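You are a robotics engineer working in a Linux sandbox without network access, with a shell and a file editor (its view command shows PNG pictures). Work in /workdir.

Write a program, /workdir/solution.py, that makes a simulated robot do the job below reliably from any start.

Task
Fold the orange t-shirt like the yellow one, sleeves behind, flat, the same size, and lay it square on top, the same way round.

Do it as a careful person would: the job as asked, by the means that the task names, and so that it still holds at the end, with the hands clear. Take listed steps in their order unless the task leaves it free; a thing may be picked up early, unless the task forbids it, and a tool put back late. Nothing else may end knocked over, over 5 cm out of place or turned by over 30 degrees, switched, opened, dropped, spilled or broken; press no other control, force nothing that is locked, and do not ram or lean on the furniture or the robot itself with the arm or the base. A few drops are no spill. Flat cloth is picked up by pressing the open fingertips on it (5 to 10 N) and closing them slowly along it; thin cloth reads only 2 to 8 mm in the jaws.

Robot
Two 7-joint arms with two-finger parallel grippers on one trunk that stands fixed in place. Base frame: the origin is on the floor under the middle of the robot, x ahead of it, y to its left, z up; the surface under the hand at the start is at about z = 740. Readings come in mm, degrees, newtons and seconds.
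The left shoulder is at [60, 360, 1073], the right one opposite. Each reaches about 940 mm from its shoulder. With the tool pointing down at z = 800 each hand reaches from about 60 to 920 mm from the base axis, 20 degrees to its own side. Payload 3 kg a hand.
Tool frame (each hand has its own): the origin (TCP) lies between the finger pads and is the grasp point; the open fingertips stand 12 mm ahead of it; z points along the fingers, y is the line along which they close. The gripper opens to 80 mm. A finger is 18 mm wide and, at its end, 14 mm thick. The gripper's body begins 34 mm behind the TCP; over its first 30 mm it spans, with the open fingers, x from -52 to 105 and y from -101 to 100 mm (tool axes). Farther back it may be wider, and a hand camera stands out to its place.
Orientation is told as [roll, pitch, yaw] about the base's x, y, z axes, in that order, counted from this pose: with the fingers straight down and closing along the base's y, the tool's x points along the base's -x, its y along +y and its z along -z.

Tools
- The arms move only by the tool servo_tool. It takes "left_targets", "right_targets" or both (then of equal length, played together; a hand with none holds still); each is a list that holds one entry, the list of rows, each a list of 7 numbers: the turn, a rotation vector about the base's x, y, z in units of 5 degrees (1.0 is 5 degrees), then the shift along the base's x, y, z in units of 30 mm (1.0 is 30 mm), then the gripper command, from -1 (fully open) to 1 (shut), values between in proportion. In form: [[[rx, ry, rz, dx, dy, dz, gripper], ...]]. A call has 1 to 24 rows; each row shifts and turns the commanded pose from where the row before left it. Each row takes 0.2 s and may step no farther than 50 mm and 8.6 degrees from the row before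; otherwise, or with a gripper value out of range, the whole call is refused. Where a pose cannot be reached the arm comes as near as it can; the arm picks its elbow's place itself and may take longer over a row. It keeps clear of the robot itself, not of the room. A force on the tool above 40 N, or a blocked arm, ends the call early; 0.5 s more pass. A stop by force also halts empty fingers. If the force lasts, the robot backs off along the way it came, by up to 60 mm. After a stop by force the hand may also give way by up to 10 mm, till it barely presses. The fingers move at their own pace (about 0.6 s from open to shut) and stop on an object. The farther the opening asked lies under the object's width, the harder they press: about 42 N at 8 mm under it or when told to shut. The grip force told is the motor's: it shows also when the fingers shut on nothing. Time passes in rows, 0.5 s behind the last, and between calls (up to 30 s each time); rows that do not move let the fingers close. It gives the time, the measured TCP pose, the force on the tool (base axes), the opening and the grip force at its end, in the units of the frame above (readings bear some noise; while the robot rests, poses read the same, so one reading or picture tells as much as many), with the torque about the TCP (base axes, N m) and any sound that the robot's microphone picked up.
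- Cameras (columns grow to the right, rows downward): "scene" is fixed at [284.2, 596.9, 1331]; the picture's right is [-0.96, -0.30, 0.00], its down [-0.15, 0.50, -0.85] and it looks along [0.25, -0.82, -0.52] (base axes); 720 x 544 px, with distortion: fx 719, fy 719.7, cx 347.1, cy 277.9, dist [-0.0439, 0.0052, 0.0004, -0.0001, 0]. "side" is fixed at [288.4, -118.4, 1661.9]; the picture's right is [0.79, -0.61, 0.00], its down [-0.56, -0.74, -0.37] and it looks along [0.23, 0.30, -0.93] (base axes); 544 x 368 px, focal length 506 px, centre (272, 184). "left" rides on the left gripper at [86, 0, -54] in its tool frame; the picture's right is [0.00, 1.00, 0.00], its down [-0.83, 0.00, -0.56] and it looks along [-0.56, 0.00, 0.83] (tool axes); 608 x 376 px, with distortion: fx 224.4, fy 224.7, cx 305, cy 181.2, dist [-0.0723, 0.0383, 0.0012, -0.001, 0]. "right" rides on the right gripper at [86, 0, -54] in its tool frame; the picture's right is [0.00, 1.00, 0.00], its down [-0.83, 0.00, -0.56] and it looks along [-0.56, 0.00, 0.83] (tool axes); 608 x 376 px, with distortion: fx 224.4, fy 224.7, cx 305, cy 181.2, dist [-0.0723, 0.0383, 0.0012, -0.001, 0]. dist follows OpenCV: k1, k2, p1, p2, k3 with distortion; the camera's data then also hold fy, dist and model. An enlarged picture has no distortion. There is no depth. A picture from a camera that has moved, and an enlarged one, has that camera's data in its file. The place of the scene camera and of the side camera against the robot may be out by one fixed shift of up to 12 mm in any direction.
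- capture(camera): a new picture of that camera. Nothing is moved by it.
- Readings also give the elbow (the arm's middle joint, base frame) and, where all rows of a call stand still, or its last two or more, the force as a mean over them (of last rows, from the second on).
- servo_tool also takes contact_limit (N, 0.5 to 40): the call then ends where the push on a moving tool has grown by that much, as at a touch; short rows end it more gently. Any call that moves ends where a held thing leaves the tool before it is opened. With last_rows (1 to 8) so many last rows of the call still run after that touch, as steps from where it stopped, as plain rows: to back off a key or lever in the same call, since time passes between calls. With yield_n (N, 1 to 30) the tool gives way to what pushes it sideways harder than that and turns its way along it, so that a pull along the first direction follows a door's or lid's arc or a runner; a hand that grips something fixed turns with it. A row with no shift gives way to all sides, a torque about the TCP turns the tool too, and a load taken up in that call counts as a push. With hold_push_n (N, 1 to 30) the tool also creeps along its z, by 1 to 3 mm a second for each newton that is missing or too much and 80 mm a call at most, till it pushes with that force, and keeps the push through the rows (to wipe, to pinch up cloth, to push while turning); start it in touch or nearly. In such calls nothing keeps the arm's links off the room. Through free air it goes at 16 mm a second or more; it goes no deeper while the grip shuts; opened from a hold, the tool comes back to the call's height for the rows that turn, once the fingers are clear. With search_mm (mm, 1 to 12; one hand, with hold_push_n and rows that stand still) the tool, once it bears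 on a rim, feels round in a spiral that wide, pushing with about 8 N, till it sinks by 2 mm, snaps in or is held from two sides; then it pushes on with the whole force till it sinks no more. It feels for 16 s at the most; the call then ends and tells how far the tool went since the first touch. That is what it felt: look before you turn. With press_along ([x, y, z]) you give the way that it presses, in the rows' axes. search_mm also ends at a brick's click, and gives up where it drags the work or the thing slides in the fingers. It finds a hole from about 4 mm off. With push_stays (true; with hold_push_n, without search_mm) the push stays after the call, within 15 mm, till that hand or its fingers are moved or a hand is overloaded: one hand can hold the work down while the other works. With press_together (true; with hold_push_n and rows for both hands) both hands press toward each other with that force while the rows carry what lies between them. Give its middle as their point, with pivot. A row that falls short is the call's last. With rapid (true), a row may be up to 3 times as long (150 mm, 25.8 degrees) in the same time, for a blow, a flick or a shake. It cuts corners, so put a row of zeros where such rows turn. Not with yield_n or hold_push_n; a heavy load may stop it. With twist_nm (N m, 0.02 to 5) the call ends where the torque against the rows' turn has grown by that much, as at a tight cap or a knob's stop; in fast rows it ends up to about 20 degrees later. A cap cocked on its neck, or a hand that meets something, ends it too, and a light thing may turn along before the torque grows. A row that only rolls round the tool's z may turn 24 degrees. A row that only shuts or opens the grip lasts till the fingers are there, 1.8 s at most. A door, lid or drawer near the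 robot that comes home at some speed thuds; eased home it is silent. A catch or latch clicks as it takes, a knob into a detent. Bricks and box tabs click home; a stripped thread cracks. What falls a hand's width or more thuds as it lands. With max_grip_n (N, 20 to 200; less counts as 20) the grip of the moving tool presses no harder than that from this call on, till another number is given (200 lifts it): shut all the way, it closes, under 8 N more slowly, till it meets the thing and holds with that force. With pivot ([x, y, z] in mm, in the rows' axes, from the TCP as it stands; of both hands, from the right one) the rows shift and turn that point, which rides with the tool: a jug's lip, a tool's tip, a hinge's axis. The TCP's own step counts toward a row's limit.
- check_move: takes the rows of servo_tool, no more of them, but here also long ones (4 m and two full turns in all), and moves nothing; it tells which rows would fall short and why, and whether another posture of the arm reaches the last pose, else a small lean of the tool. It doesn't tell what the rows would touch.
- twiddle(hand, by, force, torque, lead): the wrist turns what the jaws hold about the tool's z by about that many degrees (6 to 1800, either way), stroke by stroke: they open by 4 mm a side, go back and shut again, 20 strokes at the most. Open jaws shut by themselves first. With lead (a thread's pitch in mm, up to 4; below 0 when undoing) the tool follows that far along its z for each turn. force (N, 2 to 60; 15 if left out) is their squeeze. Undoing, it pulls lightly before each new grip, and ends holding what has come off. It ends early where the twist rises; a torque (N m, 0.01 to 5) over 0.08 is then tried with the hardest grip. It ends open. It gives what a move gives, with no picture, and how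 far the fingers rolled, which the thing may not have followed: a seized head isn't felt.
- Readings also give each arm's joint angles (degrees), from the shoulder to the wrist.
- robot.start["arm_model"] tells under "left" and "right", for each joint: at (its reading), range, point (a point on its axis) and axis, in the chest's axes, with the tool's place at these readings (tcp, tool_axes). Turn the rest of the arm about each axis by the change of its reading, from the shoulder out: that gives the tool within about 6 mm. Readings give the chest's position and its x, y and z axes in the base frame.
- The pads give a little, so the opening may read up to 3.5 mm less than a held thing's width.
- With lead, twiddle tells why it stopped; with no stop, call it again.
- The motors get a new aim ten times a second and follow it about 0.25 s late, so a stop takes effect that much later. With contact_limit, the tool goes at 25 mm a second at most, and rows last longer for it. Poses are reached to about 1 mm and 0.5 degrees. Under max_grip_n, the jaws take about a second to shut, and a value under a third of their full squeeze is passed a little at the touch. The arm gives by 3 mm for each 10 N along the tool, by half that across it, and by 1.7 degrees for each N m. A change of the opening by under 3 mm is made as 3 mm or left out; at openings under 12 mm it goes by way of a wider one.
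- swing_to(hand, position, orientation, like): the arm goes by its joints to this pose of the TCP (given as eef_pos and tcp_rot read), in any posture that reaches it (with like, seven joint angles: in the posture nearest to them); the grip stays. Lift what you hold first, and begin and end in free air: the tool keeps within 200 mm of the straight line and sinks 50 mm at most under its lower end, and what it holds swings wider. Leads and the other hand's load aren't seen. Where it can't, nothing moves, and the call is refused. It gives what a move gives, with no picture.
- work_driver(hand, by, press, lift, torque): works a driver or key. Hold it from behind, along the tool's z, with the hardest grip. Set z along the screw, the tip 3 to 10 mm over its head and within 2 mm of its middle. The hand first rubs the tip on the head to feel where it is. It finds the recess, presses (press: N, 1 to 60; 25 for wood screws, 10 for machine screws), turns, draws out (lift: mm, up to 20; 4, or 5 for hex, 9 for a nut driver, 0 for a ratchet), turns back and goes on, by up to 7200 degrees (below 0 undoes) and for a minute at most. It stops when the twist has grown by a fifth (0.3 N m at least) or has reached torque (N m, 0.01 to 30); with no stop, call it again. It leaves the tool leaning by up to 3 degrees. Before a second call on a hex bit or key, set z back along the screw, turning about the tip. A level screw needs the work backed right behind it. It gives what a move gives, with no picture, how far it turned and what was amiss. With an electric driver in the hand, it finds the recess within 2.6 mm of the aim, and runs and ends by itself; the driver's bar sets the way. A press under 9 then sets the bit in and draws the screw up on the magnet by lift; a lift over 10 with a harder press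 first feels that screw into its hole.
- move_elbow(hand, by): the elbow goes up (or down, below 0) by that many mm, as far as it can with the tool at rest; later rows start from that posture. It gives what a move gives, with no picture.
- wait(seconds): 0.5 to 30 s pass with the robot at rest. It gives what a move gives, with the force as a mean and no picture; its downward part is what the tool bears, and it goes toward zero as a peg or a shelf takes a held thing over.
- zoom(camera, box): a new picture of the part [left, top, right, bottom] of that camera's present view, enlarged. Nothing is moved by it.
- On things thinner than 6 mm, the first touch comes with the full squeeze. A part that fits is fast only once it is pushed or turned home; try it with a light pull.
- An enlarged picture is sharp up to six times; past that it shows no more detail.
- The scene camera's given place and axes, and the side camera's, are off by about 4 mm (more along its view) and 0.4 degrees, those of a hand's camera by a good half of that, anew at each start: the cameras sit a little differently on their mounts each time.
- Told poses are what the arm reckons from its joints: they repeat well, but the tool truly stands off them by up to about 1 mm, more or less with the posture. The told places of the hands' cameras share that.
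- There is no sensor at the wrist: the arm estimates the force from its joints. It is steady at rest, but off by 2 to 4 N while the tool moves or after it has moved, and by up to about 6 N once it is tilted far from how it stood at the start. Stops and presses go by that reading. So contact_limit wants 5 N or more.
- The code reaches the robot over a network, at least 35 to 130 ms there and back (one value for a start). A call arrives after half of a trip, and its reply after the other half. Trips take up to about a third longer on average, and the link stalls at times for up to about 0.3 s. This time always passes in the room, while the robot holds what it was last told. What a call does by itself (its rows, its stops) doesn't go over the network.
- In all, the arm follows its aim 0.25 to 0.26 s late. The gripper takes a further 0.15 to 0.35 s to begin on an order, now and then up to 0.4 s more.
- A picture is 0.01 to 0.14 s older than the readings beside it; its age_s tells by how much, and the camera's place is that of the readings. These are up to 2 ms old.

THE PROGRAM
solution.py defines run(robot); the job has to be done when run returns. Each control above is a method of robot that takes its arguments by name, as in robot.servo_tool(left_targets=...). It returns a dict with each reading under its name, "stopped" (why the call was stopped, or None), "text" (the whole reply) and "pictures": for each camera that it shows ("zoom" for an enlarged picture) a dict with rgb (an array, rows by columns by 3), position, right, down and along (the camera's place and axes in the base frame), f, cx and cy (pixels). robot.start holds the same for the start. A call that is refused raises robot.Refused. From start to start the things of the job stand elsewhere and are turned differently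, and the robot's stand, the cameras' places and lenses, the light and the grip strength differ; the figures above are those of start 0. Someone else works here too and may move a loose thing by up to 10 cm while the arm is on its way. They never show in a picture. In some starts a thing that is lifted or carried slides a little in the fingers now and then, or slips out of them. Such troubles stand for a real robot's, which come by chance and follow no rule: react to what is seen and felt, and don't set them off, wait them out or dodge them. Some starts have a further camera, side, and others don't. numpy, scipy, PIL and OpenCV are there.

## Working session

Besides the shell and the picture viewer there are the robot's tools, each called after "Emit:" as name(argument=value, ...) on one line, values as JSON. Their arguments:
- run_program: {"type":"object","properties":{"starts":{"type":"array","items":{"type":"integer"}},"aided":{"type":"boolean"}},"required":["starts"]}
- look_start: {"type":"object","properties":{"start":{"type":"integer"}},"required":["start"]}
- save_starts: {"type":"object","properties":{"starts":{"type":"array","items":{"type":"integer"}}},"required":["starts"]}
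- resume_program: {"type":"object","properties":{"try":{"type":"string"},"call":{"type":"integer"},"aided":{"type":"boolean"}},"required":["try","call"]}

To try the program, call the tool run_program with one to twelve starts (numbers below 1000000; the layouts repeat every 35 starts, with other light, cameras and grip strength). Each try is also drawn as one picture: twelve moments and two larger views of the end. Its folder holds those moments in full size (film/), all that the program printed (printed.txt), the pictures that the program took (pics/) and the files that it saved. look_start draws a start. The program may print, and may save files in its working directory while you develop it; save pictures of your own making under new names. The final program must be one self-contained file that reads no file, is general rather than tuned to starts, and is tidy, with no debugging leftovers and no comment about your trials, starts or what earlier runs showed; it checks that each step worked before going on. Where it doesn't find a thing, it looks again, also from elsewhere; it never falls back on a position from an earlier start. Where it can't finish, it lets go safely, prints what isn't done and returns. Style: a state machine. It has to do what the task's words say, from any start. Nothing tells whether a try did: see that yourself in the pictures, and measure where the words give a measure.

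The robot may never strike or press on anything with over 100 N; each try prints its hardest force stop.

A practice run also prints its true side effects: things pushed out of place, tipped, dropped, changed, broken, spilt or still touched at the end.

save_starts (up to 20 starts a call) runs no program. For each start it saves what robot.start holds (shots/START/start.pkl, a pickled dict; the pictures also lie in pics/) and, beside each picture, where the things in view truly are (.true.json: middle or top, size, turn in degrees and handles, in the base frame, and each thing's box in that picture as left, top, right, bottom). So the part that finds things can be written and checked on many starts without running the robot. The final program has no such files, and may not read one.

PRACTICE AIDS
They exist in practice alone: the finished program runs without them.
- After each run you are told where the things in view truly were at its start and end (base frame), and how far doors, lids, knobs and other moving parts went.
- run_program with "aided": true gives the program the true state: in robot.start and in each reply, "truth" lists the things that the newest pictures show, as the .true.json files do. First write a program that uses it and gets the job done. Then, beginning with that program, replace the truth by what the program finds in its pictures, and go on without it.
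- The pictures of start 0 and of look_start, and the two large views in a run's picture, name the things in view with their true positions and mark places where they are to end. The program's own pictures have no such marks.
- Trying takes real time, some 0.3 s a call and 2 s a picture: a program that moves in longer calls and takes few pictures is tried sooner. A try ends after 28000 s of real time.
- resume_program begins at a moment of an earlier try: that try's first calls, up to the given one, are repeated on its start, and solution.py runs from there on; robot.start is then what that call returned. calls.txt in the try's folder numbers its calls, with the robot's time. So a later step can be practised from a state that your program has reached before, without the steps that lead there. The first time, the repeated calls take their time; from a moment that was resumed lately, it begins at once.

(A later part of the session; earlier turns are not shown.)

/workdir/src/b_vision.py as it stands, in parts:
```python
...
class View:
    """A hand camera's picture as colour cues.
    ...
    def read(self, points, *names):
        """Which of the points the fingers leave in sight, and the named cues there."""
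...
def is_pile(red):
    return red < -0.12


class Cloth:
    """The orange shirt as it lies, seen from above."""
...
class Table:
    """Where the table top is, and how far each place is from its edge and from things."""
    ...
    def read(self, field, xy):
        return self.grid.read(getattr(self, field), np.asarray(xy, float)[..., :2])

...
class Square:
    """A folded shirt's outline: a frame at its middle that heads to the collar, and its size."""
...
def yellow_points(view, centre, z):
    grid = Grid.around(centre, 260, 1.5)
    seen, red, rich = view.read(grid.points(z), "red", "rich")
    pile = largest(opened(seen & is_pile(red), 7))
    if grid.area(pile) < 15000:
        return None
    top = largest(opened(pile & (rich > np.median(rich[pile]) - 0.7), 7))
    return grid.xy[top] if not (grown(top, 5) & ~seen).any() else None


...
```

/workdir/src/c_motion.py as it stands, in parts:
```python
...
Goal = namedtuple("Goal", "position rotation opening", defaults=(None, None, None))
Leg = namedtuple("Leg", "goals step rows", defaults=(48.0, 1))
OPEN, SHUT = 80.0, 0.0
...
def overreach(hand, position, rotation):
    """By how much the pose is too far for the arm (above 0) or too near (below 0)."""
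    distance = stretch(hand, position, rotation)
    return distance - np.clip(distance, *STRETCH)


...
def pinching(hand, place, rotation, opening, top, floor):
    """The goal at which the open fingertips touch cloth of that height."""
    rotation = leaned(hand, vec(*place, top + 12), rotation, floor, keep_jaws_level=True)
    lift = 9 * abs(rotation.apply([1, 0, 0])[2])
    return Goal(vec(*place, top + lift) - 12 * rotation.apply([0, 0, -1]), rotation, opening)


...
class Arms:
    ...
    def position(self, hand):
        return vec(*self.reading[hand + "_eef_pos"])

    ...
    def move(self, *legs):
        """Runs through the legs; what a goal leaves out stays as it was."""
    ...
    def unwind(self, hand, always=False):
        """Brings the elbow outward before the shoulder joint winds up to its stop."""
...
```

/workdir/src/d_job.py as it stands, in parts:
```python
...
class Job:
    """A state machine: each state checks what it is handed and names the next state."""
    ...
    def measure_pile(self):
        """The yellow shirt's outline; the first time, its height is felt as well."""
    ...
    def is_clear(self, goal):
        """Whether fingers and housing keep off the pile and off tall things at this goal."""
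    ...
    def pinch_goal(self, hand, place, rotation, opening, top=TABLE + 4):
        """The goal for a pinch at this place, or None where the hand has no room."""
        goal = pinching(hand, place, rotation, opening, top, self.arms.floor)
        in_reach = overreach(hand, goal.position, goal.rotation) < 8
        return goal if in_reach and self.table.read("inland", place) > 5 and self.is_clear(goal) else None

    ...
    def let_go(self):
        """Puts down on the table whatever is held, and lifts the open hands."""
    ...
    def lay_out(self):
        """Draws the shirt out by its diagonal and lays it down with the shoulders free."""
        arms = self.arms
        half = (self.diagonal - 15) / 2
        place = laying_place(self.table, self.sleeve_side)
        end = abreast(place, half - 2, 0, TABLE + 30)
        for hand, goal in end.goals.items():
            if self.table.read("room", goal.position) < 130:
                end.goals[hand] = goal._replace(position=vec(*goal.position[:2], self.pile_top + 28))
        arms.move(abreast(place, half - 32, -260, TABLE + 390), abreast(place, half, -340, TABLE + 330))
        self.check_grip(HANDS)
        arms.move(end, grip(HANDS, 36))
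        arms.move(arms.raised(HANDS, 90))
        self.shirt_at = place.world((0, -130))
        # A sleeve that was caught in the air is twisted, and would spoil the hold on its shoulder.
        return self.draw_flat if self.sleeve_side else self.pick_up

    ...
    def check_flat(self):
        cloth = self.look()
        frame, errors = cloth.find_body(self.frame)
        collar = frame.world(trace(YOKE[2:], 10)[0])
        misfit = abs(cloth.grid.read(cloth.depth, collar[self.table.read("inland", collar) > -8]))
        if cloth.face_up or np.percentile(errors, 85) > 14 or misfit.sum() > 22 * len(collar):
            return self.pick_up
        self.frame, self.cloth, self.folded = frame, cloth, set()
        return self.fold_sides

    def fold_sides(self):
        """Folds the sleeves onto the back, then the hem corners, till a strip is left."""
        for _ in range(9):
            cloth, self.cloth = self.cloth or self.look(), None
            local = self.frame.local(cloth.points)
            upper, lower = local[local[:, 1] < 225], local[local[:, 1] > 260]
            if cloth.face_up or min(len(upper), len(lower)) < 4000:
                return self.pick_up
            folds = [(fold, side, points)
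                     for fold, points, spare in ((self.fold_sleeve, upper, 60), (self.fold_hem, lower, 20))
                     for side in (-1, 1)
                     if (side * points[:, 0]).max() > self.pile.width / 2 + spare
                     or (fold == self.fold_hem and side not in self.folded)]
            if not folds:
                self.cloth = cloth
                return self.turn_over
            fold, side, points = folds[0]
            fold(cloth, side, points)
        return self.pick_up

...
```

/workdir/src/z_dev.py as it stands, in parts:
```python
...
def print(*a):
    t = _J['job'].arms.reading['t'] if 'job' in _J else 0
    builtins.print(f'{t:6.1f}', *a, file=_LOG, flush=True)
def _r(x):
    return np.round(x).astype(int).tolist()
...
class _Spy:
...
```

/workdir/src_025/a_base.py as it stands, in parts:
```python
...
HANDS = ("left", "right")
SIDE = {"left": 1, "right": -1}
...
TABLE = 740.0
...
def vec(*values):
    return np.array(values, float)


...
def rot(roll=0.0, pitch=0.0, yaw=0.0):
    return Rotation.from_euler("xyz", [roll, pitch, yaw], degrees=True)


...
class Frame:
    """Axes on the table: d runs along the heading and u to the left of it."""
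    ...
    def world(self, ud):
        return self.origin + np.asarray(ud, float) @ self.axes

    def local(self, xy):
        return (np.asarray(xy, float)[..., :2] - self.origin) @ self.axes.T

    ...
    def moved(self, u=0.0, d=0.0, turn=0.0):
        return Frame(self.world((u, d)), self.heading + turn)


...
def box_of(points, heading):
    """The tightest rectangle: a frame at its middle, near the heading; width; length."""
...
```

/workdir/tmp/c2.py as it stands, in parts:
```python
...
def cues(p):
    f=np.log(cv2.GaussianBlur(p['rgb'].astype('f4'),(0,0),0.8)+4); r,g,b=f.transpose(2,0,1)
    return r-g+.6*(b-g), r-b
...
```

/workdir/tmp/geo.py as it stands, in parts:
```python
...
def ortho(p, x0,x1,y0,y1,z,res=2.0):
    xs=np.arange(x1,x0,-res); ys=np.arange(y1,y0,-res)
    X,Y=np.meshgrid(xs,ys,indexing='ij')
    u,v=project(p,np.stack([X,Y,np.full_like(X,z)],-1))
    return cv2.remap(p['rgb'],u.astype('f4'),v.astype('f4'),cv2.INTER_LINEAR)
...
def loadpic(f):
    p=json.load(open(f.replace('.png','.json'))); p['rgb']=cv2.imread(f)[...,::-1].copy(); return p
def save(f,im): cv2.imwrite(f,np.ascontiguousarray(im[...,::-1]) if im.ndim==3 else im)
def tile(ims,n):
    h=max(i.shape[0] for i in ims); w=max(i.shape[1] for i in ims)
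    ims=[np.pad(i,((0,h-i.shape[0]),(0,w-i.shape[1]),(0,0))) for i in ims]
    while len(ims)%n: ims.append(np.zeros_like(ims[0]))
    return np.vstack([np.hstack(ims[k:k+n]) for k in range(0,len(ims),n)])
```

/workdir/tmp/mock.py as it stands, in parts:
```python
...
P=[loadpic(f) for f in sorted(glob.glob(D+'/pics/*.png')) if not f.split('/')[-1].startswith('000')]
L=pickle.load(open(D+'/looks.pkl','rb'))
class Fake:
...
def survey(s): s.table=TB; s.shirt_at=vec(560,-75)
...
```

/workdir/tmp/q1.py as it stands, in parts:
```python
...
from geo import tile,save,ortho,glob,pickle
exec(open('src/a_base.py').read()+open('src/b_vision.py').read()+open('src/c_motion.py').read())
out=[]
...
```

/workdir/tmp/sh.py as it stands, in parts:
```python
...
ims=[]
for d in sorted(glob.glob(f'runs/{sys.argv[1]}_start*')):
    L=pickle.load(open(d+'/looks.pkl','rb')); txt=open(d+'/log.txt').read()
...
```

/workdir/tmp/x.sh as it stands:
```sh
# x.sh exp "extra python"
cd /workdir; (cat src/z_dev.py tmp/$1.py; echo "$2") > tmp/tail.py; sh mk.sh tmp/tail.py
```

View /workdir/tmp/a.png

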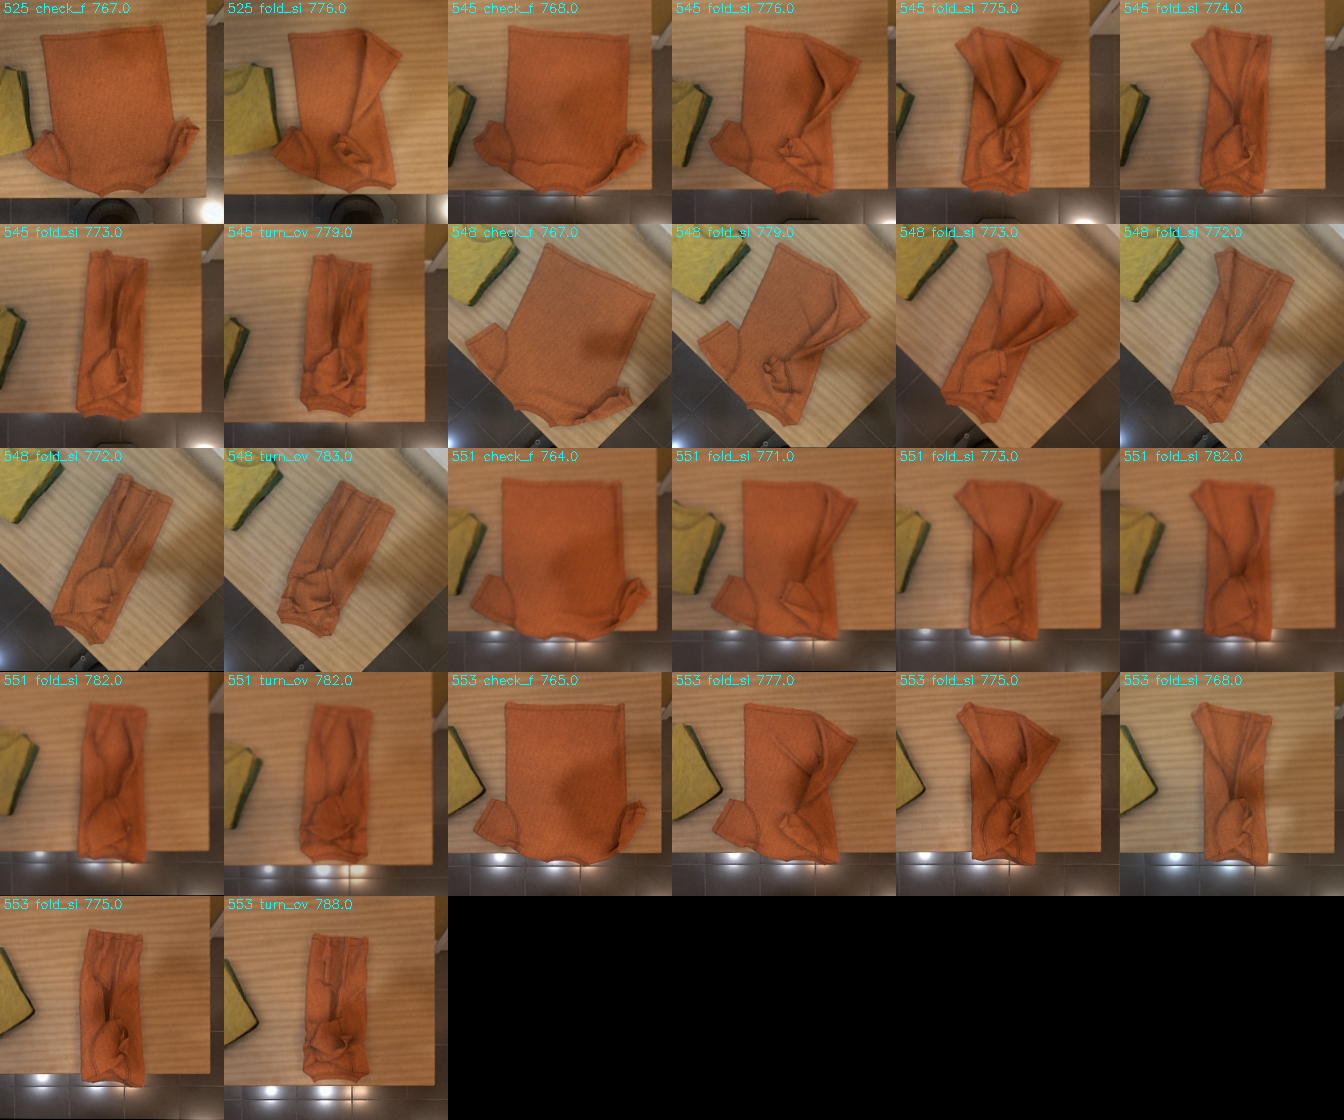

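```bash
cd /workdir && cat > tmp/e7.py <<'E'
_sv = _Spy.__getattr__
def _ga(s, k):
    f = _sv(s, k)
    if k != 'servo_tool': return f
    def g(**kw):
        o = f(**kw)
        if _J.get('v'): print('   c', s.n, len([v for n, v in kw.items() if 'targets' in n][0][0]), *[f"{h[0]}{_r(o[h+'_eef_pos'])} F{_r(o[h+'_ft_force'])} w{o[h+'_width']:.0f} q{_r(o[h+'_joint angles'])}" for h in HANDS if h + '_targets' in kw])
        return o
    return g
_Spy.__getattr__ = _ga
def _exp(self):
    self.arms.move(Leg({hand: Goal((540, 260 * SIDE[hand], 1150), rot(0, 10), OPEN) for hand in HANDS}))
    for hand in HANDS: self.arms.unwind(hand, always=True)
    self.survey(); self.measure_pile(); _J['v'] = 1
    p = self.pile.frame.origin
    def t(f, *a):
        try: f(*a)
        except Trouble as e: print('T', str(e)[:50]); self.let_go()
    if abs(p[0] - 819) < 30:
        for k in range(2): t(self.pinch_pair, None, Frame((455, 55), -25), 0, 71, TABLE + 8)
    elif abs(p[0] - 429) < 20:
        for x in (355, 330): t(self.pinch, None, {'left': self.pinch_goal('left', vec(x, 263), rot(), 44)})
    else:
        t(self.push_pile, -90); t(self.push_pile, 90)
    return None
_exp.__name__ = 'begin'; Job.begin = _exp
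E
sh tmp/x.sh e7 "" ; cat > tmp/q3.py <<'E'
import sys; sys.path.insert(0,'/workdir/tmp')
from geo import glob,pickle,loadpic,save
exec(''.join(open(f'/workdir/src/{n}.py').read() for n in ('a_base','b_vision','c_motion','d_job')))
d='runs/029_start525'
fs=[f for f in sorted(glob.glob(d+'/pics/*.png')) if not f.split('/')[-1].startswith('000')]
print([f[-13:-4] for f in fs[:22]])
T=Table([View(loadpic(f)) for f in fs[:4]]); T2=Table([View(loadpic(f)) for f in fs[11:15]],T)
for t in (T,T2): print(t.read('headroom',[(400,240),(420,300),(330,240),(420,140)]),t.read('inland',[(400,240),(420,300)]), (t.headroom<0).sum(), t.grid.xy[t.headroom<0].mean(0) if (t.headroom<0).any() else '')
E
python tmp/q3.py
```

```text
['/006_left', '007_right', '/009_left', '010_right', '/012_left', '/019_left', '/021_left', '025_right', '/033_left', '/035_left', '/037_left', '/045_left', '046_right', '/049_left', '050_right', '/052_left', '/056_left', '057_right', '068_right', '071_right', '/078_left', '/082_left']
[496.6543  488.53027 566.6543  456.96436] [78. 98.] 3310 [955.30876133  -6.5897281 ]
[493.5039  485.31787 563.5039  453.81396] [78. 98.] 3295 [955.64188164  -6.6585736 ]
```

Emit:
run_program(starts=[533,539,548,553], aided=true)

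```text
start 533: the program ran to its end; ended at 40 s after 26 calls; force stops 4, the hardest at 42 N; side effects: none; picture: runs/030_start533/film.png
truly, at the start (base frame, mm): orange t-shirt middle [485.0, 56.0, 768.0], its own corners (two of the hem, then the upper outer ends) [[480.0, 99.0, 742.0], [480.0, 28.0, 741.0], [547.0, 88.0, 751.0], [503.0, 133.0, 741.0]], the middle of its top edge [510.0, 116.0, 754.0], 20% lying open; folded yellow t-shirt middle [429.0, 457.0, 771.0], turned -89.0 degrees; folded green t-shirt middle [440.0, 449.0, 750.0], turned -91.0 degrees
truly, at the end (base frame, mm): orange t-shirt middle [485.0, 56.0, 768.0], its own corners (two of the hem, then the upper outer ends) [[480.0, 99.0, 742.0], [480.0, 28.0, 741.0], [547.0, 88.0, 751.0], [503.0, 133.0, 741.0]], the middle of its top edge [510.0, 116.0, 754.0], 20% lying open; folded yellow t-shirt middle [429.0, 457.0, 771.0], turned -89.0 degrees; folded green t-shirt middle [440.0, 449.0, 750.0], turned -91.0 degrees

start 539: the program ran to its end; ended at 36 s after 23 calls; force stops 2, the hardest at 40 N; side effects: none; picture: runs/030_start539/film.png
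truly, at the start (base frame, mm): orange t-shirt middle [516.0, 67.0, 768.0], its own corners (two of the hem, then the upper outer ends) [[536.0, 106.0, 742.0], [497.0, 47.0, 741.0], [586.0, 61.0, 751.0], [573.0, 122.0, 741.0]], the middle of its top edge [570.0, 105.0, 754.0], 19% lying open; folded yellow t-shirt middle [560.0, 478.0, 771.0], turned -81.0 degrees; folded green t-shirt middle [573.0, 478.0, 750.0], turned -83.0 degrees
truly, at the end (base frame, mm): orange t-shirt middle [516.0, 67.0, 768.0], its own corners (two of the hem, then the upper outer ends) [[536.0, 106.0, 742.0], [497.0, 47.0, 741.0], [586.0, 61.0, 751.0], [573.0, 122.0, 741.0]], the middle of its top edge [570.0, 105.0, 754.0], 19% lying open; folded yellow t-shirt middle [553.0, 476.0, 771.0], turned -81.0 degrees; folded green t-shirt middle [554.0, 476.0, 750.0], turned -83.0 degrees

start 548: the program ran to its end; ended at 39 s after 28 calls; force stops 2, the hardest at 40 N; side effects: none; picture: runs/030_start548/film.png
truly, at the start (base frame, mm): orange t-shirt middle [611.0, 26.0, 768.0], its own corners (two of the hem, then the upper outer ends) [[649.0, 45.0, 742.0], [583.0, 22.0, 741.0], [662.0, -21.0, 751.0], [689.0, 35.0, 741.0]], the middle of its top edge [676.0, 23.0, 754.0], 20% lying open; folded yellow t-shirt middle [819.0, 236.0, 771.0], turned -126.0 degrees
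truly, at the end (base frame, mm): orange t-shirt middle [611.0, 26.0, 768.0], its own corners (two of the hem, then the upper outer ends) [[649.0, 45.0, 742.0], [583.0, 22.0, 741.0], [662.0, -21.0, 751.0], [689.0, 35.0, 741.0]], the middle of its top edge [676.0, 23.0, 754.0], 20% lying open; folded yellow t-shirt middle [819.0, 236.0, 771.0], turned -126.0 degrees; folded green t-shirt middle [828.0, 226.0, 750.0], turned -128.0 degrees

start 553: the program ran to its end; ended at 35 s after 23 calls; force stops 1, the hardest at 40 N; side effects: tee pile was pushed out of place; picture: runs/030_start553/film.png
truly, at the start (base frame, mm): orange t-shirt middle [659.0, -3.0, 768.0], its own corners (two of the hem, then the upper outer ends) [[655.0, 40.0, 742.0], [652.0, -31.0, 741.0], [721.0, 27.0, 751.0], [679.0, 73.0, 741.0]], the middle of its top edge [685.0, 56.0, 754.0], 19% lying open; folded yellow t-shirt middle [725.0, 339.0, 771.0], turned -58.0 degrees; folded green t-shirt middle [737.0, 334.0, 750.0], turned -61.0 degrees
truly, at the end (base frame, mm): orange t-shirt middle [659.0, -3.0, 768.0], its own corners (two of the hem, then the upper outer ends) [[655.0, 40.0, 742.0], [652.0, -31.0, 741.0], [721.0, 27.0, 751.0], [679.0, 73.0, 741.0]], the middle of its top edge [685.0, 56.0, 754.0], 19% lying open; folded yellow t-shirt middle [688.0, 313.0, 771.0], turned -57.0 degrees; folded green t-shirt middle [690.0, 303.0, 750.0], turned -58.0 degrees
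```

```bash
cd /workdir; for d in runs/030*; do echo $d; grep -v 'feel\|state' $d/log.txt | sed -E "s/the force on the tool passed its limit at (..) N.*/F\1/; s/, / /g" | cut -c1-190; done
```

```text
runs/030_start533
  22.3   pile [429 454] 1.8 [187 220 782] [429.0 457.0 771.0] -89.0
  22.3    c 17 7 l[354 263 881] F[0 -3 1] w44 q[-5 -19 28 170 18 30 6] r[600 -480 950] F[0 2 1] w80 q[-26 10 14 125 -3 45 -10]
  24.6    c 18 3 l[355 262 818] F[0 -2 0] w44 q[-14 -1 33 171 2 10 17]
  25.9    c 19 3 l[354 263 752] F[0 -2 4] w44 q[15 19 -8 164 -48 -4 55]
  27.4    c 20 1 l[354 263 752] F[1 -1 11] w44 q[15 19 -8 164 -48 -4 55]
  28.3 !! 21 ['stopped in row 1 (left hand): F42
  28.3    c 21 1 l[354 262 752] F[0 -6 3] w10 q[15 19 -8 164 -48 -4 55]
  29.6 T stopped in row 1 (left hand): the force on the too
  29.6 !! 22 ['stopped in row 1 (left hand): F40
  29.6    c 22 5 l[355 263 752] F[0 -2 0] w50 q[15 19 -8 164 -48 -4 55] r[600 -479 950] F[-1 2 -1] w50 q[-26 10 14 125 -3 45 -10]
  30.5 trouble: stopped in row 1 (left hand): F40
  30.5    c 23 3 l[329 263 881] F[1 -2 -1] w44 q[-8 -22 33 170 20 38 6] r[601 -481 949] F[-1 2 0] w80 q[-26 10 14 125 -4 45 -10]
  32.9    c 24 3 l[330 263 818] F[-1 -3 2] w44 q[-16 -4 38 170 7 21 15]
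  34.1 !! 25 ['stopped in row 3 (left hand): F40
  34.1    c 25 3 l[330 264 753] F[0 -1 -1] w44 q[22 19 -17 165 -63 -6 69]
  36.0 T stopped in row 3 (left hand): the force on the too
  36.0    c 26 5 l[330 264 930] F[1 -2 -1] w50 q[-14 -39 41 170 33 50 -4] r[601 -482 949] F[1 2 0] w50 q[-26 10 14 125 -3 45 -10]
  40.2 The orange t-shirt lies folded on the pile.
  40.2 end real 64
runs/030_start539
  18.7   pile [559 477] 9.6 [187 221 780] [560.0 478.0 771.0] -81.0
  18.7    c 17 6 l[658 493 921] F[-1 4 0] w80 q[-25 22 13 113 -6 46 1] r[600 -480 950] F[2 1 0] w80 q[-27 10 15 125 -4 45 -10]
  20.7    c 18 4 l[698 501 765] F[0 3 -1] w80 q[-21 45 9 101 -10 35 4]
  22.2    c 19 15 l[619 488 911] F[0 1 -1] w80 q[-24 17 12 122 -5 41 0]
  25.8    c 20 7 l[365 445 919] F[2 4 0] w80 q[-25 -26 11 172 14 33 -17] r[600 -480 950] F[1 1 -1] w80 q[-27 10 15 125 -3 45 -10]
  27.7    c 21 4 l[325 437 765] F[0 2 0] w80 q[-28 12 18 169 39 3 -41]
  29.1 !! 22 ['stopped in row 11 (left hand): F40
  29.1    c 22 15 l[428 455 767] F[0 1 2] w80 q[66 45 -60 153 126 34 -94]
  34.2 T stopped in row 11 (left hand): the force on the to
  34.2    c 23 5 l[427 455 929] F[-1 3 0] w50 q[110 37 -112 164 76 33 -58] r[600 -482 951] F[2 0 1] w50 q[-27 10 14 125 -3 45 -10]
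  36.2 The orange t-shirt lies folded on the pile.
  36.2 end real 64
runs/030_start548
  19.9   pile [817 236] -35.6 [188 220 780] [819.0 236.0 771.0] -126.0
  19.9    c 17 14 l[494 167 886] F[1 2 -1] w44 q[-29 12 48 140 23 37 -116] r[430 -58 887] F[1 -2 0] w44 q[6 6 38 151 44 6 -66]
  23.4    c 18 3 l[486 122 823] F[2 1 0] w44 q[-19 25 42 139 14 25 -108] r[423 -14 824] F[0 -1 2] w44 q[16 22 32 145 37 -6 -59]
  24.5    c 19 3 l[487 122 757] F[0 1 1] w44 q[-13 35 35 136 9 17 -107] r[424 -14 758] F[0 -2 0] w44 q[14 36 32 142 33 -16 -61]
  25.7    c 20 1 l[487 122 755] F[-2 1 7] w44 q[-13 36 35 136 9 17 -107] r[424 -14 755] F[1 -4 4] w44 q[14 37 32 141 32 -16 -61]
  26.4    c 21 1 l[487 122 755] F[-2 1 9] w44 q[-13 36 35 136 9 17 -107] r[424 -14 755] F[0 -5 9] w44 q[14 37 32 141 32 -16 -61]
  27.2 !! 22 ['stopped in row 1 (left hand): F40
  27.2    c 22 1 l[487 123 755] F[1 -1 2] w22 q[-13 36 35 136 9 16 -107] r[425 -15 755] F[0 -1 0] w0 q[14 37 32 141 32 -16 -61]
  28.2 T stopped in row 1 (left hand): the force on the too
  28.2    c 23 5 l[488 124 930] F[0 0 -1] w50 q[-30 6 54 138 26 42 -112] r[426 -14 930] F[-1 0 0] w50 q[16 1 29 148 32 12 -50]
  31.1    c 24 2 l[493 170 887] F[0 1 0] w44 q[-32 12 50 140 21 37 -115] r[430 -57 888] F[-2 -1 1] w44 q[13 6 31 150 48 6 -69]
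  32.8    c 25 3 l[486 125 825] F[2 1 -1] w44 q[-21 25 43 139 12 25 -106] r[422 -13 824] F[0 -1 2] w44 q[17 22 32 144 47 -6 -68]
  34.1    c 26 3 l[486 125 759] F[2 2 -2] w44 q[-14 35 36 136 7 18 -105] r[423 -12 759] F[1 -2 0] w44 q[12 38 36 140 42 -17 -70]
  35.3 !! 27 ['stopped in row 1 (left hand): F40
  35.3    c 27 1 l[486 125 755] F[0 3 -1] w44 q[-14 36 35 136 6 17 -105] r[423 -12 755] F[0 -2 -1] w44 q[12 38 36 140 42 -17 -70]
  36.2 T stopped in row 1 (left hand): the force on the too
  36.2    c 28 5 l[487 126 930] F[-1 -1 0] w50 q[-33 6 57 138 25 42 -111] r[424 -12 929] F[-1 -1 0] w50 q[26 2 20 148 33 12 -50]
  38.9 The orange t-shirt lies folded on the pile.
  38.9 end real 59
runs/030_start553
  20.6   pile [725 334] 31.4 [185 219 783] [725.0 339.0 771.0] -58.0
  20.6    c 17 6 l[810 385 923] F[0 -2 0] w80 q[-11 47 13 71 -11 63 34] r[600 -480 951] F[1 -1 -1] w80 q[-26 10 14 125 -3 45 -10]
  22.5    c 18 4 l[845 406 765] F[-1 1 1] w80 q[-9 70 10 54 -12 56 33]
  24.0    c 19 15 l[776 365 910] F[0 -2 1] w80 q[-11 40 13 85 -10 56 37]
  27.5    c 20 7 l[558 232 920] F[2 -3 0] w80 q[6 5 9 141 -44 24 85] r[600 -480 951] F[2 -1 0] w80 q[-26 10 14 125 -3 45 -10]
  29.5    c 21 4 l[526 211 765] F[1 -1 1] w80 q[39 30 -25 136 -68 5 118]
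  31.2 !! 22 ['stopped in row 8 (left hand): F40
  31.2    c 22 15 l[581 244 766] F[0 -2 1] w80 q[33 33 -23 131 -55 4 101]
  33.2 T stopped in row 8 (left hand): the force on the too
  33.2    c 23 5 l[581 245 930] F[1 -2 -1] w50 q[24 6 -11 138 -37 24 77] r[600 -480 952] F[0 0 -1] w50 q[-26 10 14 125 -3 45 -10]
  35.2 The orange t-shirt lies folded on the pile.
  35.2 end real 60
```

```bash
cd /workdir && cat >> tmp/q3.py <<'E'
from types import SimpleNamespace as N
L=pickle.load(open(d+'/looks.pkl','rb')); tag,p,_,c,pile=L[3]; print(tag,pile)
j=Job.__new__(Job); j.table=T2; j.arms=N(floor=TABLE); j.pile_top=781; j.pile=N(frame=Frame(*pile[:2]),width=pile[2],length=pile[3]); j.frame=Frame((326,-9),5.2)
cl=Cloth(View(p),c,746); loc=j.frame.local(cl.points); up=loc[loc[:,1]<225]; st=up[np.argmax(up@(1,.1))]; print(st,j.frame.world(st),up[:,0].min(), T2.pile.mean(0))
for u in (17,37,57,77):
    g=pinching('left',j.frame.world(st-(u,0)),rot(0,0,5.2),44,744,740); print(g.position.round(),g.rotation.as_euler('xyz',degrees=True).round(),j.is_clear(g),overreach('left',g.position,g.rotation))
E
python tmp/q3.py | tail -6; for s in 527 534 538 530 533 539 552; do echo $s $(sed -n '/state: turn_over/,/state: carry/p' runs/029_start$s/log.txt | grep 'pinch' | sed -E 's/q\[[^]]*\]//g' | cut -c9-) '|' $(sed -n '/state: carry/,/state: check_pile/p' runs/029_start$s/log.txt | grep 'pinch' | sed -E 's/q\[[^]]*\]//g'| cut -c22-); done
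cat > tmp/q4.py <<'E'
import sys; sys.path.insert(0,'/workdir/tmp')
from geo import tile,save,ortho,glob,pickle
exec(open('src/a_base.py').read()+open('src/b_vision.py').read()+open('src/c_motion.py').read())
ims=[]
for d in sorted(glob.glob(f'runs/{sys.argv[1]}_start*')):
    L=pickle.load(open(d+'/looks.pkl','rb')); txt=open(d+'/log.txt').read()
    ks=[k for k in range(len(L)-1) if L[k][0] in('fold_sides','turn_over') and L[k+1][0]=='carry']
    if not ks: continue
    k=ks[0]; c=Cloth(View(L[k][1]),L[k][3],746); f,w,l=box_of(c.points,0); f=f.moved(d=-l/2)
    m=re.findall(r'pinch call \d+ l\[(-?\d+), (-?\d+), \d+\] F\S+ w(\S+) q\[[^]]*\] r\[(-?\d+), (-?\d+), \d+\] F\S+ w(\S+)',txt.split('state: turn_over',1)[1].split('state: carry')[0])[-1]
    row=[]
    for kk in (k,k+1):
        U,Dd=np.meshgrid(np.arange(125,-125,-1.5),np.arange(470,-30,-1.5)); P=np.dstack([f.world(np.dstack([U,Dd])),np.full(U.shape,750)])
        v=View(L[kk][1]); rgb=np.float32(L[kk][1]['rgb']); v.cues.update(r=rgb[...,0],g=rgb[...,1],b=rgb[...,2]); o=np.dstack(v.read(P,'r','g','b')[1:])
        o=np.ascontiguousarray(np.uint8(np.clip(o*(150/max(60,np.percentile(o[...,0],60))),0,255)))
        if kk==k:
            for x,y in ((m[0],m[1]),(m[3],m[4])):
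                u,dd=f.local((int(x),int(y)))
                for s in(-1,1): cv2.rectangle(o,(int((125-u-9)/1.5),int((470-dd-s*22)/1.5)),(int((125-u+9)/1.5),int((470-dd-s*36)/1.5)),(0,255,0))
        row.append(o)
    o=np.hstack(row); cv2.putText(o,d.split('start')[1]+f' w{m[2]} {m[5]}',(3,12),0,.42,(0,255,255)); ims.append(o)
save('/workdir/tmp/a.png',tile(ims,4))
E
python tmp/q4.py 029
```

```text
fold_sides (array([538.99188726, 303.36934185]), 11.842076301574707, np.float64(188.03204754302118), np.float64(221.77410374433074))
[222.43401138 126.68113744] [432. 224.] -90.08598072710507 [542.53018002 314.66996117]
[434. 207. 756.] [0. 0. 5.] False 0.0
[435. 187. 756.] [0. 0. 5.] False 0.0
[437. 167. 756.] [0. 0. 5.] False 0.0
[439. 147. 756.] [0. 0. 5.] False 0.0
527 pinch call 97 l[412, -204, 758] F8.9 w1.9 r[415, -352, 756] F9.3 w3.4 | 11 l[466, -204, 762] F7.8 w4.3 r[477, -357, 757] F7.1 w4.3
534 pinch call 98 l[262, 103, 755] F7.5 w1.9 r[274, -49, 758] F11.5 w4.3 | 12 l[470, 117, 758] F8.0 w5.4 r[482, -40, 761] F6.8 w4.9
538 pinch call 103 l[269, 90, 756] F12.0 w2.4 r[259, -58, 757] F8.2 w3.4 | 17 l[472, 82, 761] F7.8 w6.1 r[455, -72, 757] F10.4 w4.1
530 pinch call 113 l[258, 156, 756] F10.8 w6.0 r[261, 10, 755] F10.0 w1.6 | 27 l[478, 175, 759] F9.6 w6.0 r[480, 18, 756] F5.1 w5.8
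533 pinch call 121 l[275, 126, 757] F9.3 w3.5 r[274, -25, 756] F7.9 w4.6 | 35 l[472, 134, 761] F4.7 w5.3 r[475, -22, 757] F8.3 w4.6
539 pinch call 110 l[408, 207, 756] F10.8 w3.6 r[395, 58, 758] F6.2 w4.0 | 32 l[562, 193, 760] F4.9 w6.8 r[544, 37, 759] F9.1 w5.0
552 pinch call 109 l[366, 84, 758] F15.8 w2.2 r[367, -68, 758] F9.7 w3.4 | 30 l[516, 88, 760] F9.2 w6.2 r[518, -70, 758] F6.9 w6.2
```

View /workdir/tmp/a.png

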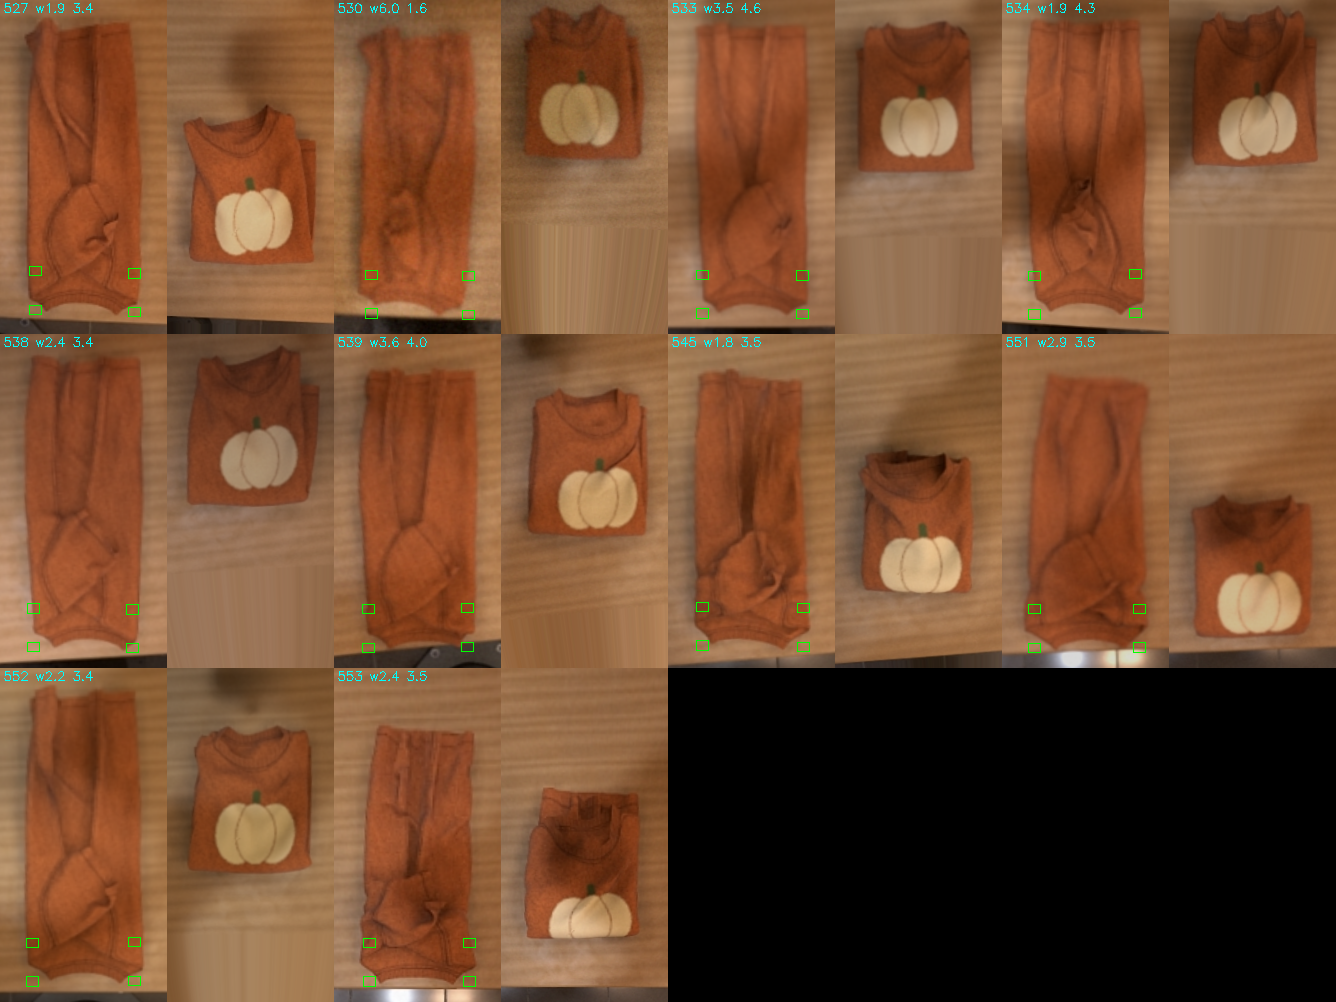

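```bash
cd /workdir && for s in 025_start490 025_start499 025_start510 025_start516 025_start495 025_start498 029_start525; do echo $s $(awk 'NR>6' runs/$s/log.txt | grep -v '!!' | awk '/state: pick_up/{n++} n>=1' | grep 'state: \(pick\|change\|lay\|draw_f\|check_flat\|fold\)\|yoke\|flank\|tip' | sed -E 's/state: //; s/tip \[[^]]*\] len ([0-9]+).*/len\1/; s/(yoke|flank) \[[^]]*\] [-0-9]+ /\1/; s/^ *[0-9.]+ +//' | tr '\n' ' ' | cut -c1-520); done; cat > tmp/q5.py <<'E'
import sys; sys.path.insert(0,'/workdir/tmp')
from geo import *
ims=[]
for d in sorted(glob.glob('runs/025*')+glob.glob('runs/029*')):
    L=pickle.load(open(d+'/looks.pkl','rb'))
    for k,(tag,p,T,c,pile) in enumerate(L):
        if k>2 and tag in('pick_up','draw_flat'):
            o=ortho(p,c[0]-290,c[0]+290,c[1]-290,c[1]+290,748,3.0); o=np.uint8(np.clip(o*(150/max(60,np.percentile(o[...,0],60))),0,255))
            cv2.putText(o,f'{d[-3:]} {k} {tag[:7]}',(3,12),0,.42,(0,255,255)); ims.append(o)
save('tmp/a.png',tile(ims,7))
E
python tmp/q5.py
```

```text
025_start490 pick_up yoke1 6.4 flank1 11.2 len270 len270 len270 change_hands len516 len516 lay_out pick_up yoke1 6.4 flank1 10.1 len492 change_hands
025_start499 pick_up yoke-1 6.6 flank1 11.6 len393 change_hands len456 len456 len456 lay_out pick_up yoke1 2.0 flank1 8.4
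025_start510 pick_up yoke1 5.6 flank1 4.6 len483 change_hands len492 lay_out pick_up yoke1 1.3 flank1 9.0 len510 lay_out draw_flat yoke-1 3.7 check_flat pick_up yoke-1 3.0 flank-1 7.0 len498 lay_out draw_flat yoke-1 2.3 check_flat fold_sides
025_start516 pick_up yoke-1 5.8 flank1 9.9 pick_up yoke1 7.2 flank1 11.4 len363 change_hands len441 lay_out pick_up yoke-1 4.6 flank-1 11.6 len417 change_hands
025_start495 pick_up yoke-1 6.5 flank1 9.7 len303 len303 len303 trouble: the hanging tip was missed pick_up yoke1 9.1 flank1 12.5 len363 change_hands len429 lay_out pick_up yoke1 6.3 flank1 11.6
025_start498 pick_up yoke-1 6.8 flank-1 11.6 len486 change_hands len447 lay_out pick_up yoke1 3.4 flank1 10.8 len504 lay_out draw_flat yoke1 5.6 pick_up yoke1 5.6 flank1 10.9 len405 change_hands len483 lay_out
029_start525 pick_up yoke1 3.2 flank1 7.4 len465 change_hands len432 lay_out pick_up yoke1 5.9 flank-1 8.7 len486 change_hands len480 len477 lay_out pick_up yoke1 5.1 flank1 10.0
```

View /workdir/tmp/a.png

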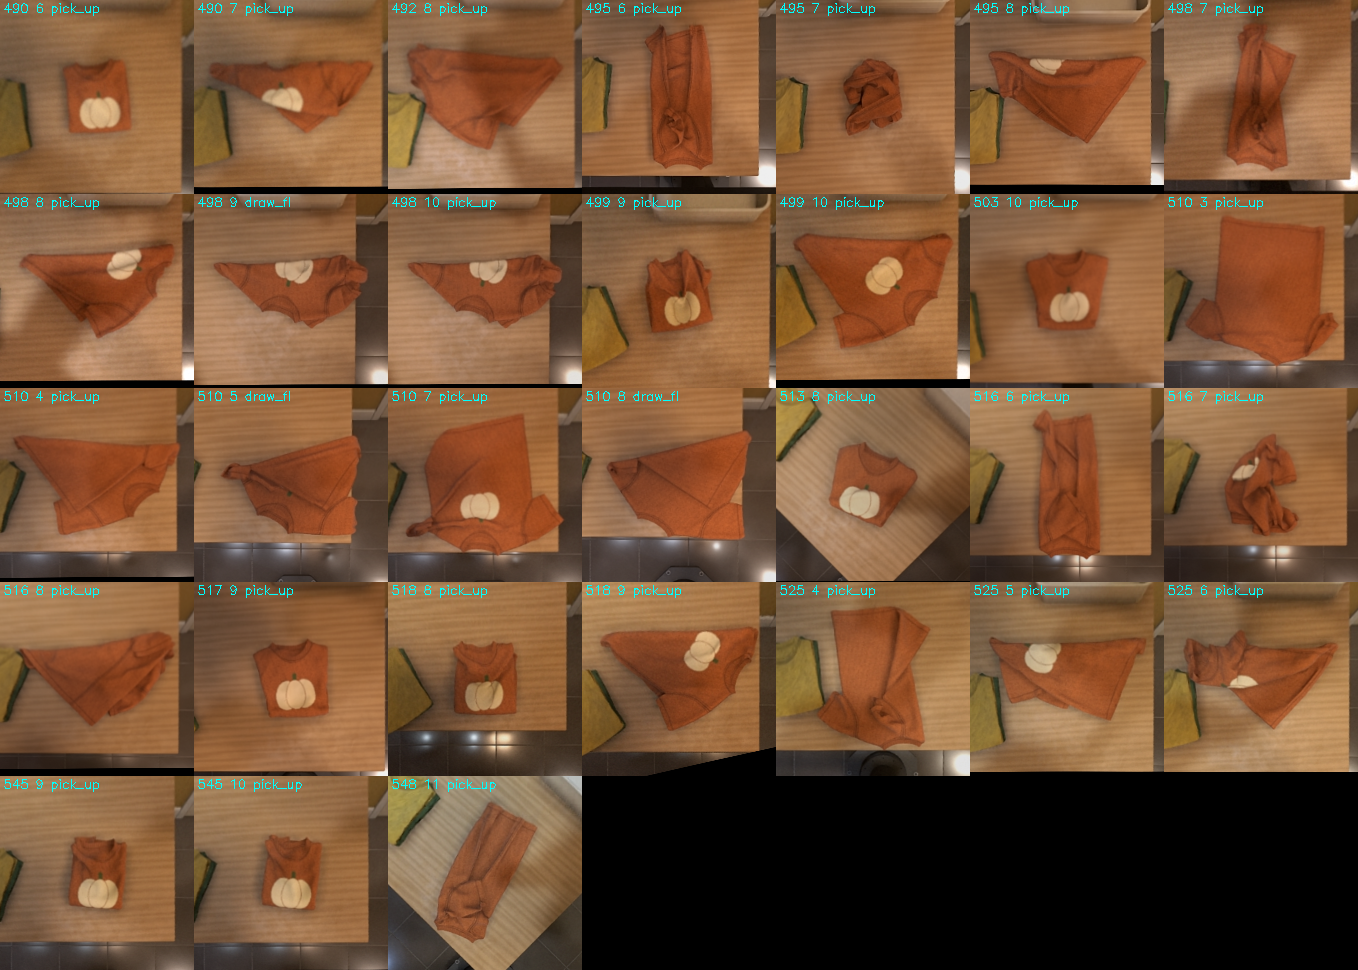

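```bash
cd /workdir && cat > tmp/q6.py <<'E'
import sys,json; sys.path.insert(0,'/workdir/tmp')
from geo import glob,pickle,loadpic
src=''.join(open(f'/workdir/src/{n}.py').read() for n in ('a_base','b_vision','c_motion'))
for k,lev in ((7,767),(3,767),(3,760)):
  exec(src.replace("is_pile(red), 7))\n    if grid.area","is_pile(red), %d))\n    if grid.area"%k).replace("- 0.7), 7))","- 0.7), %d))"%k)); R=[]
  for d in sorted(glob.glob('runs/029*')):
    fs=[f for f in sorted(glob.glob(d+'/pics/*.png')) if not f.split('/')[-1].startswith('000')]
    m=re.search(r'pile \[.*?\] \S+ \[.*?\] \[(\S+), (\S+), \S+\] (\S+)',open(d+'/log.txt').read()); f=Frame((float(m[1]),float(m[2])),float(m[3])+90)
    n=View(loadpic(fs[0])).neutral; s=Square(yellow_points(View(loadpic(fs[5]),n),f.origin,lev)); R.append([*f.local(s.frame.origin),s.frame.heading-f.heading,s.width,s.length])
  print(k,lev,np.mean(R,0).round(1),np.std(R,0).round(1))
E
python tmp/q6.py
```

```text
7 767 [-8.000e-01 -2.300e+00  2.000e-01  1.877e+02  2.213e+02] [1.8 2.4 0.8 1.5 1.3]
3 767 [-7.000e-01 -2.200e+00  1.000e-01  1.877e+02  2.215e+02] [1.8 2.4 0.7 1.5 1.4]
3 760 [ -0.6  -1.6   0.  190.8 225. ] [1.9 2.2 0.7 1.5 1.4]
```

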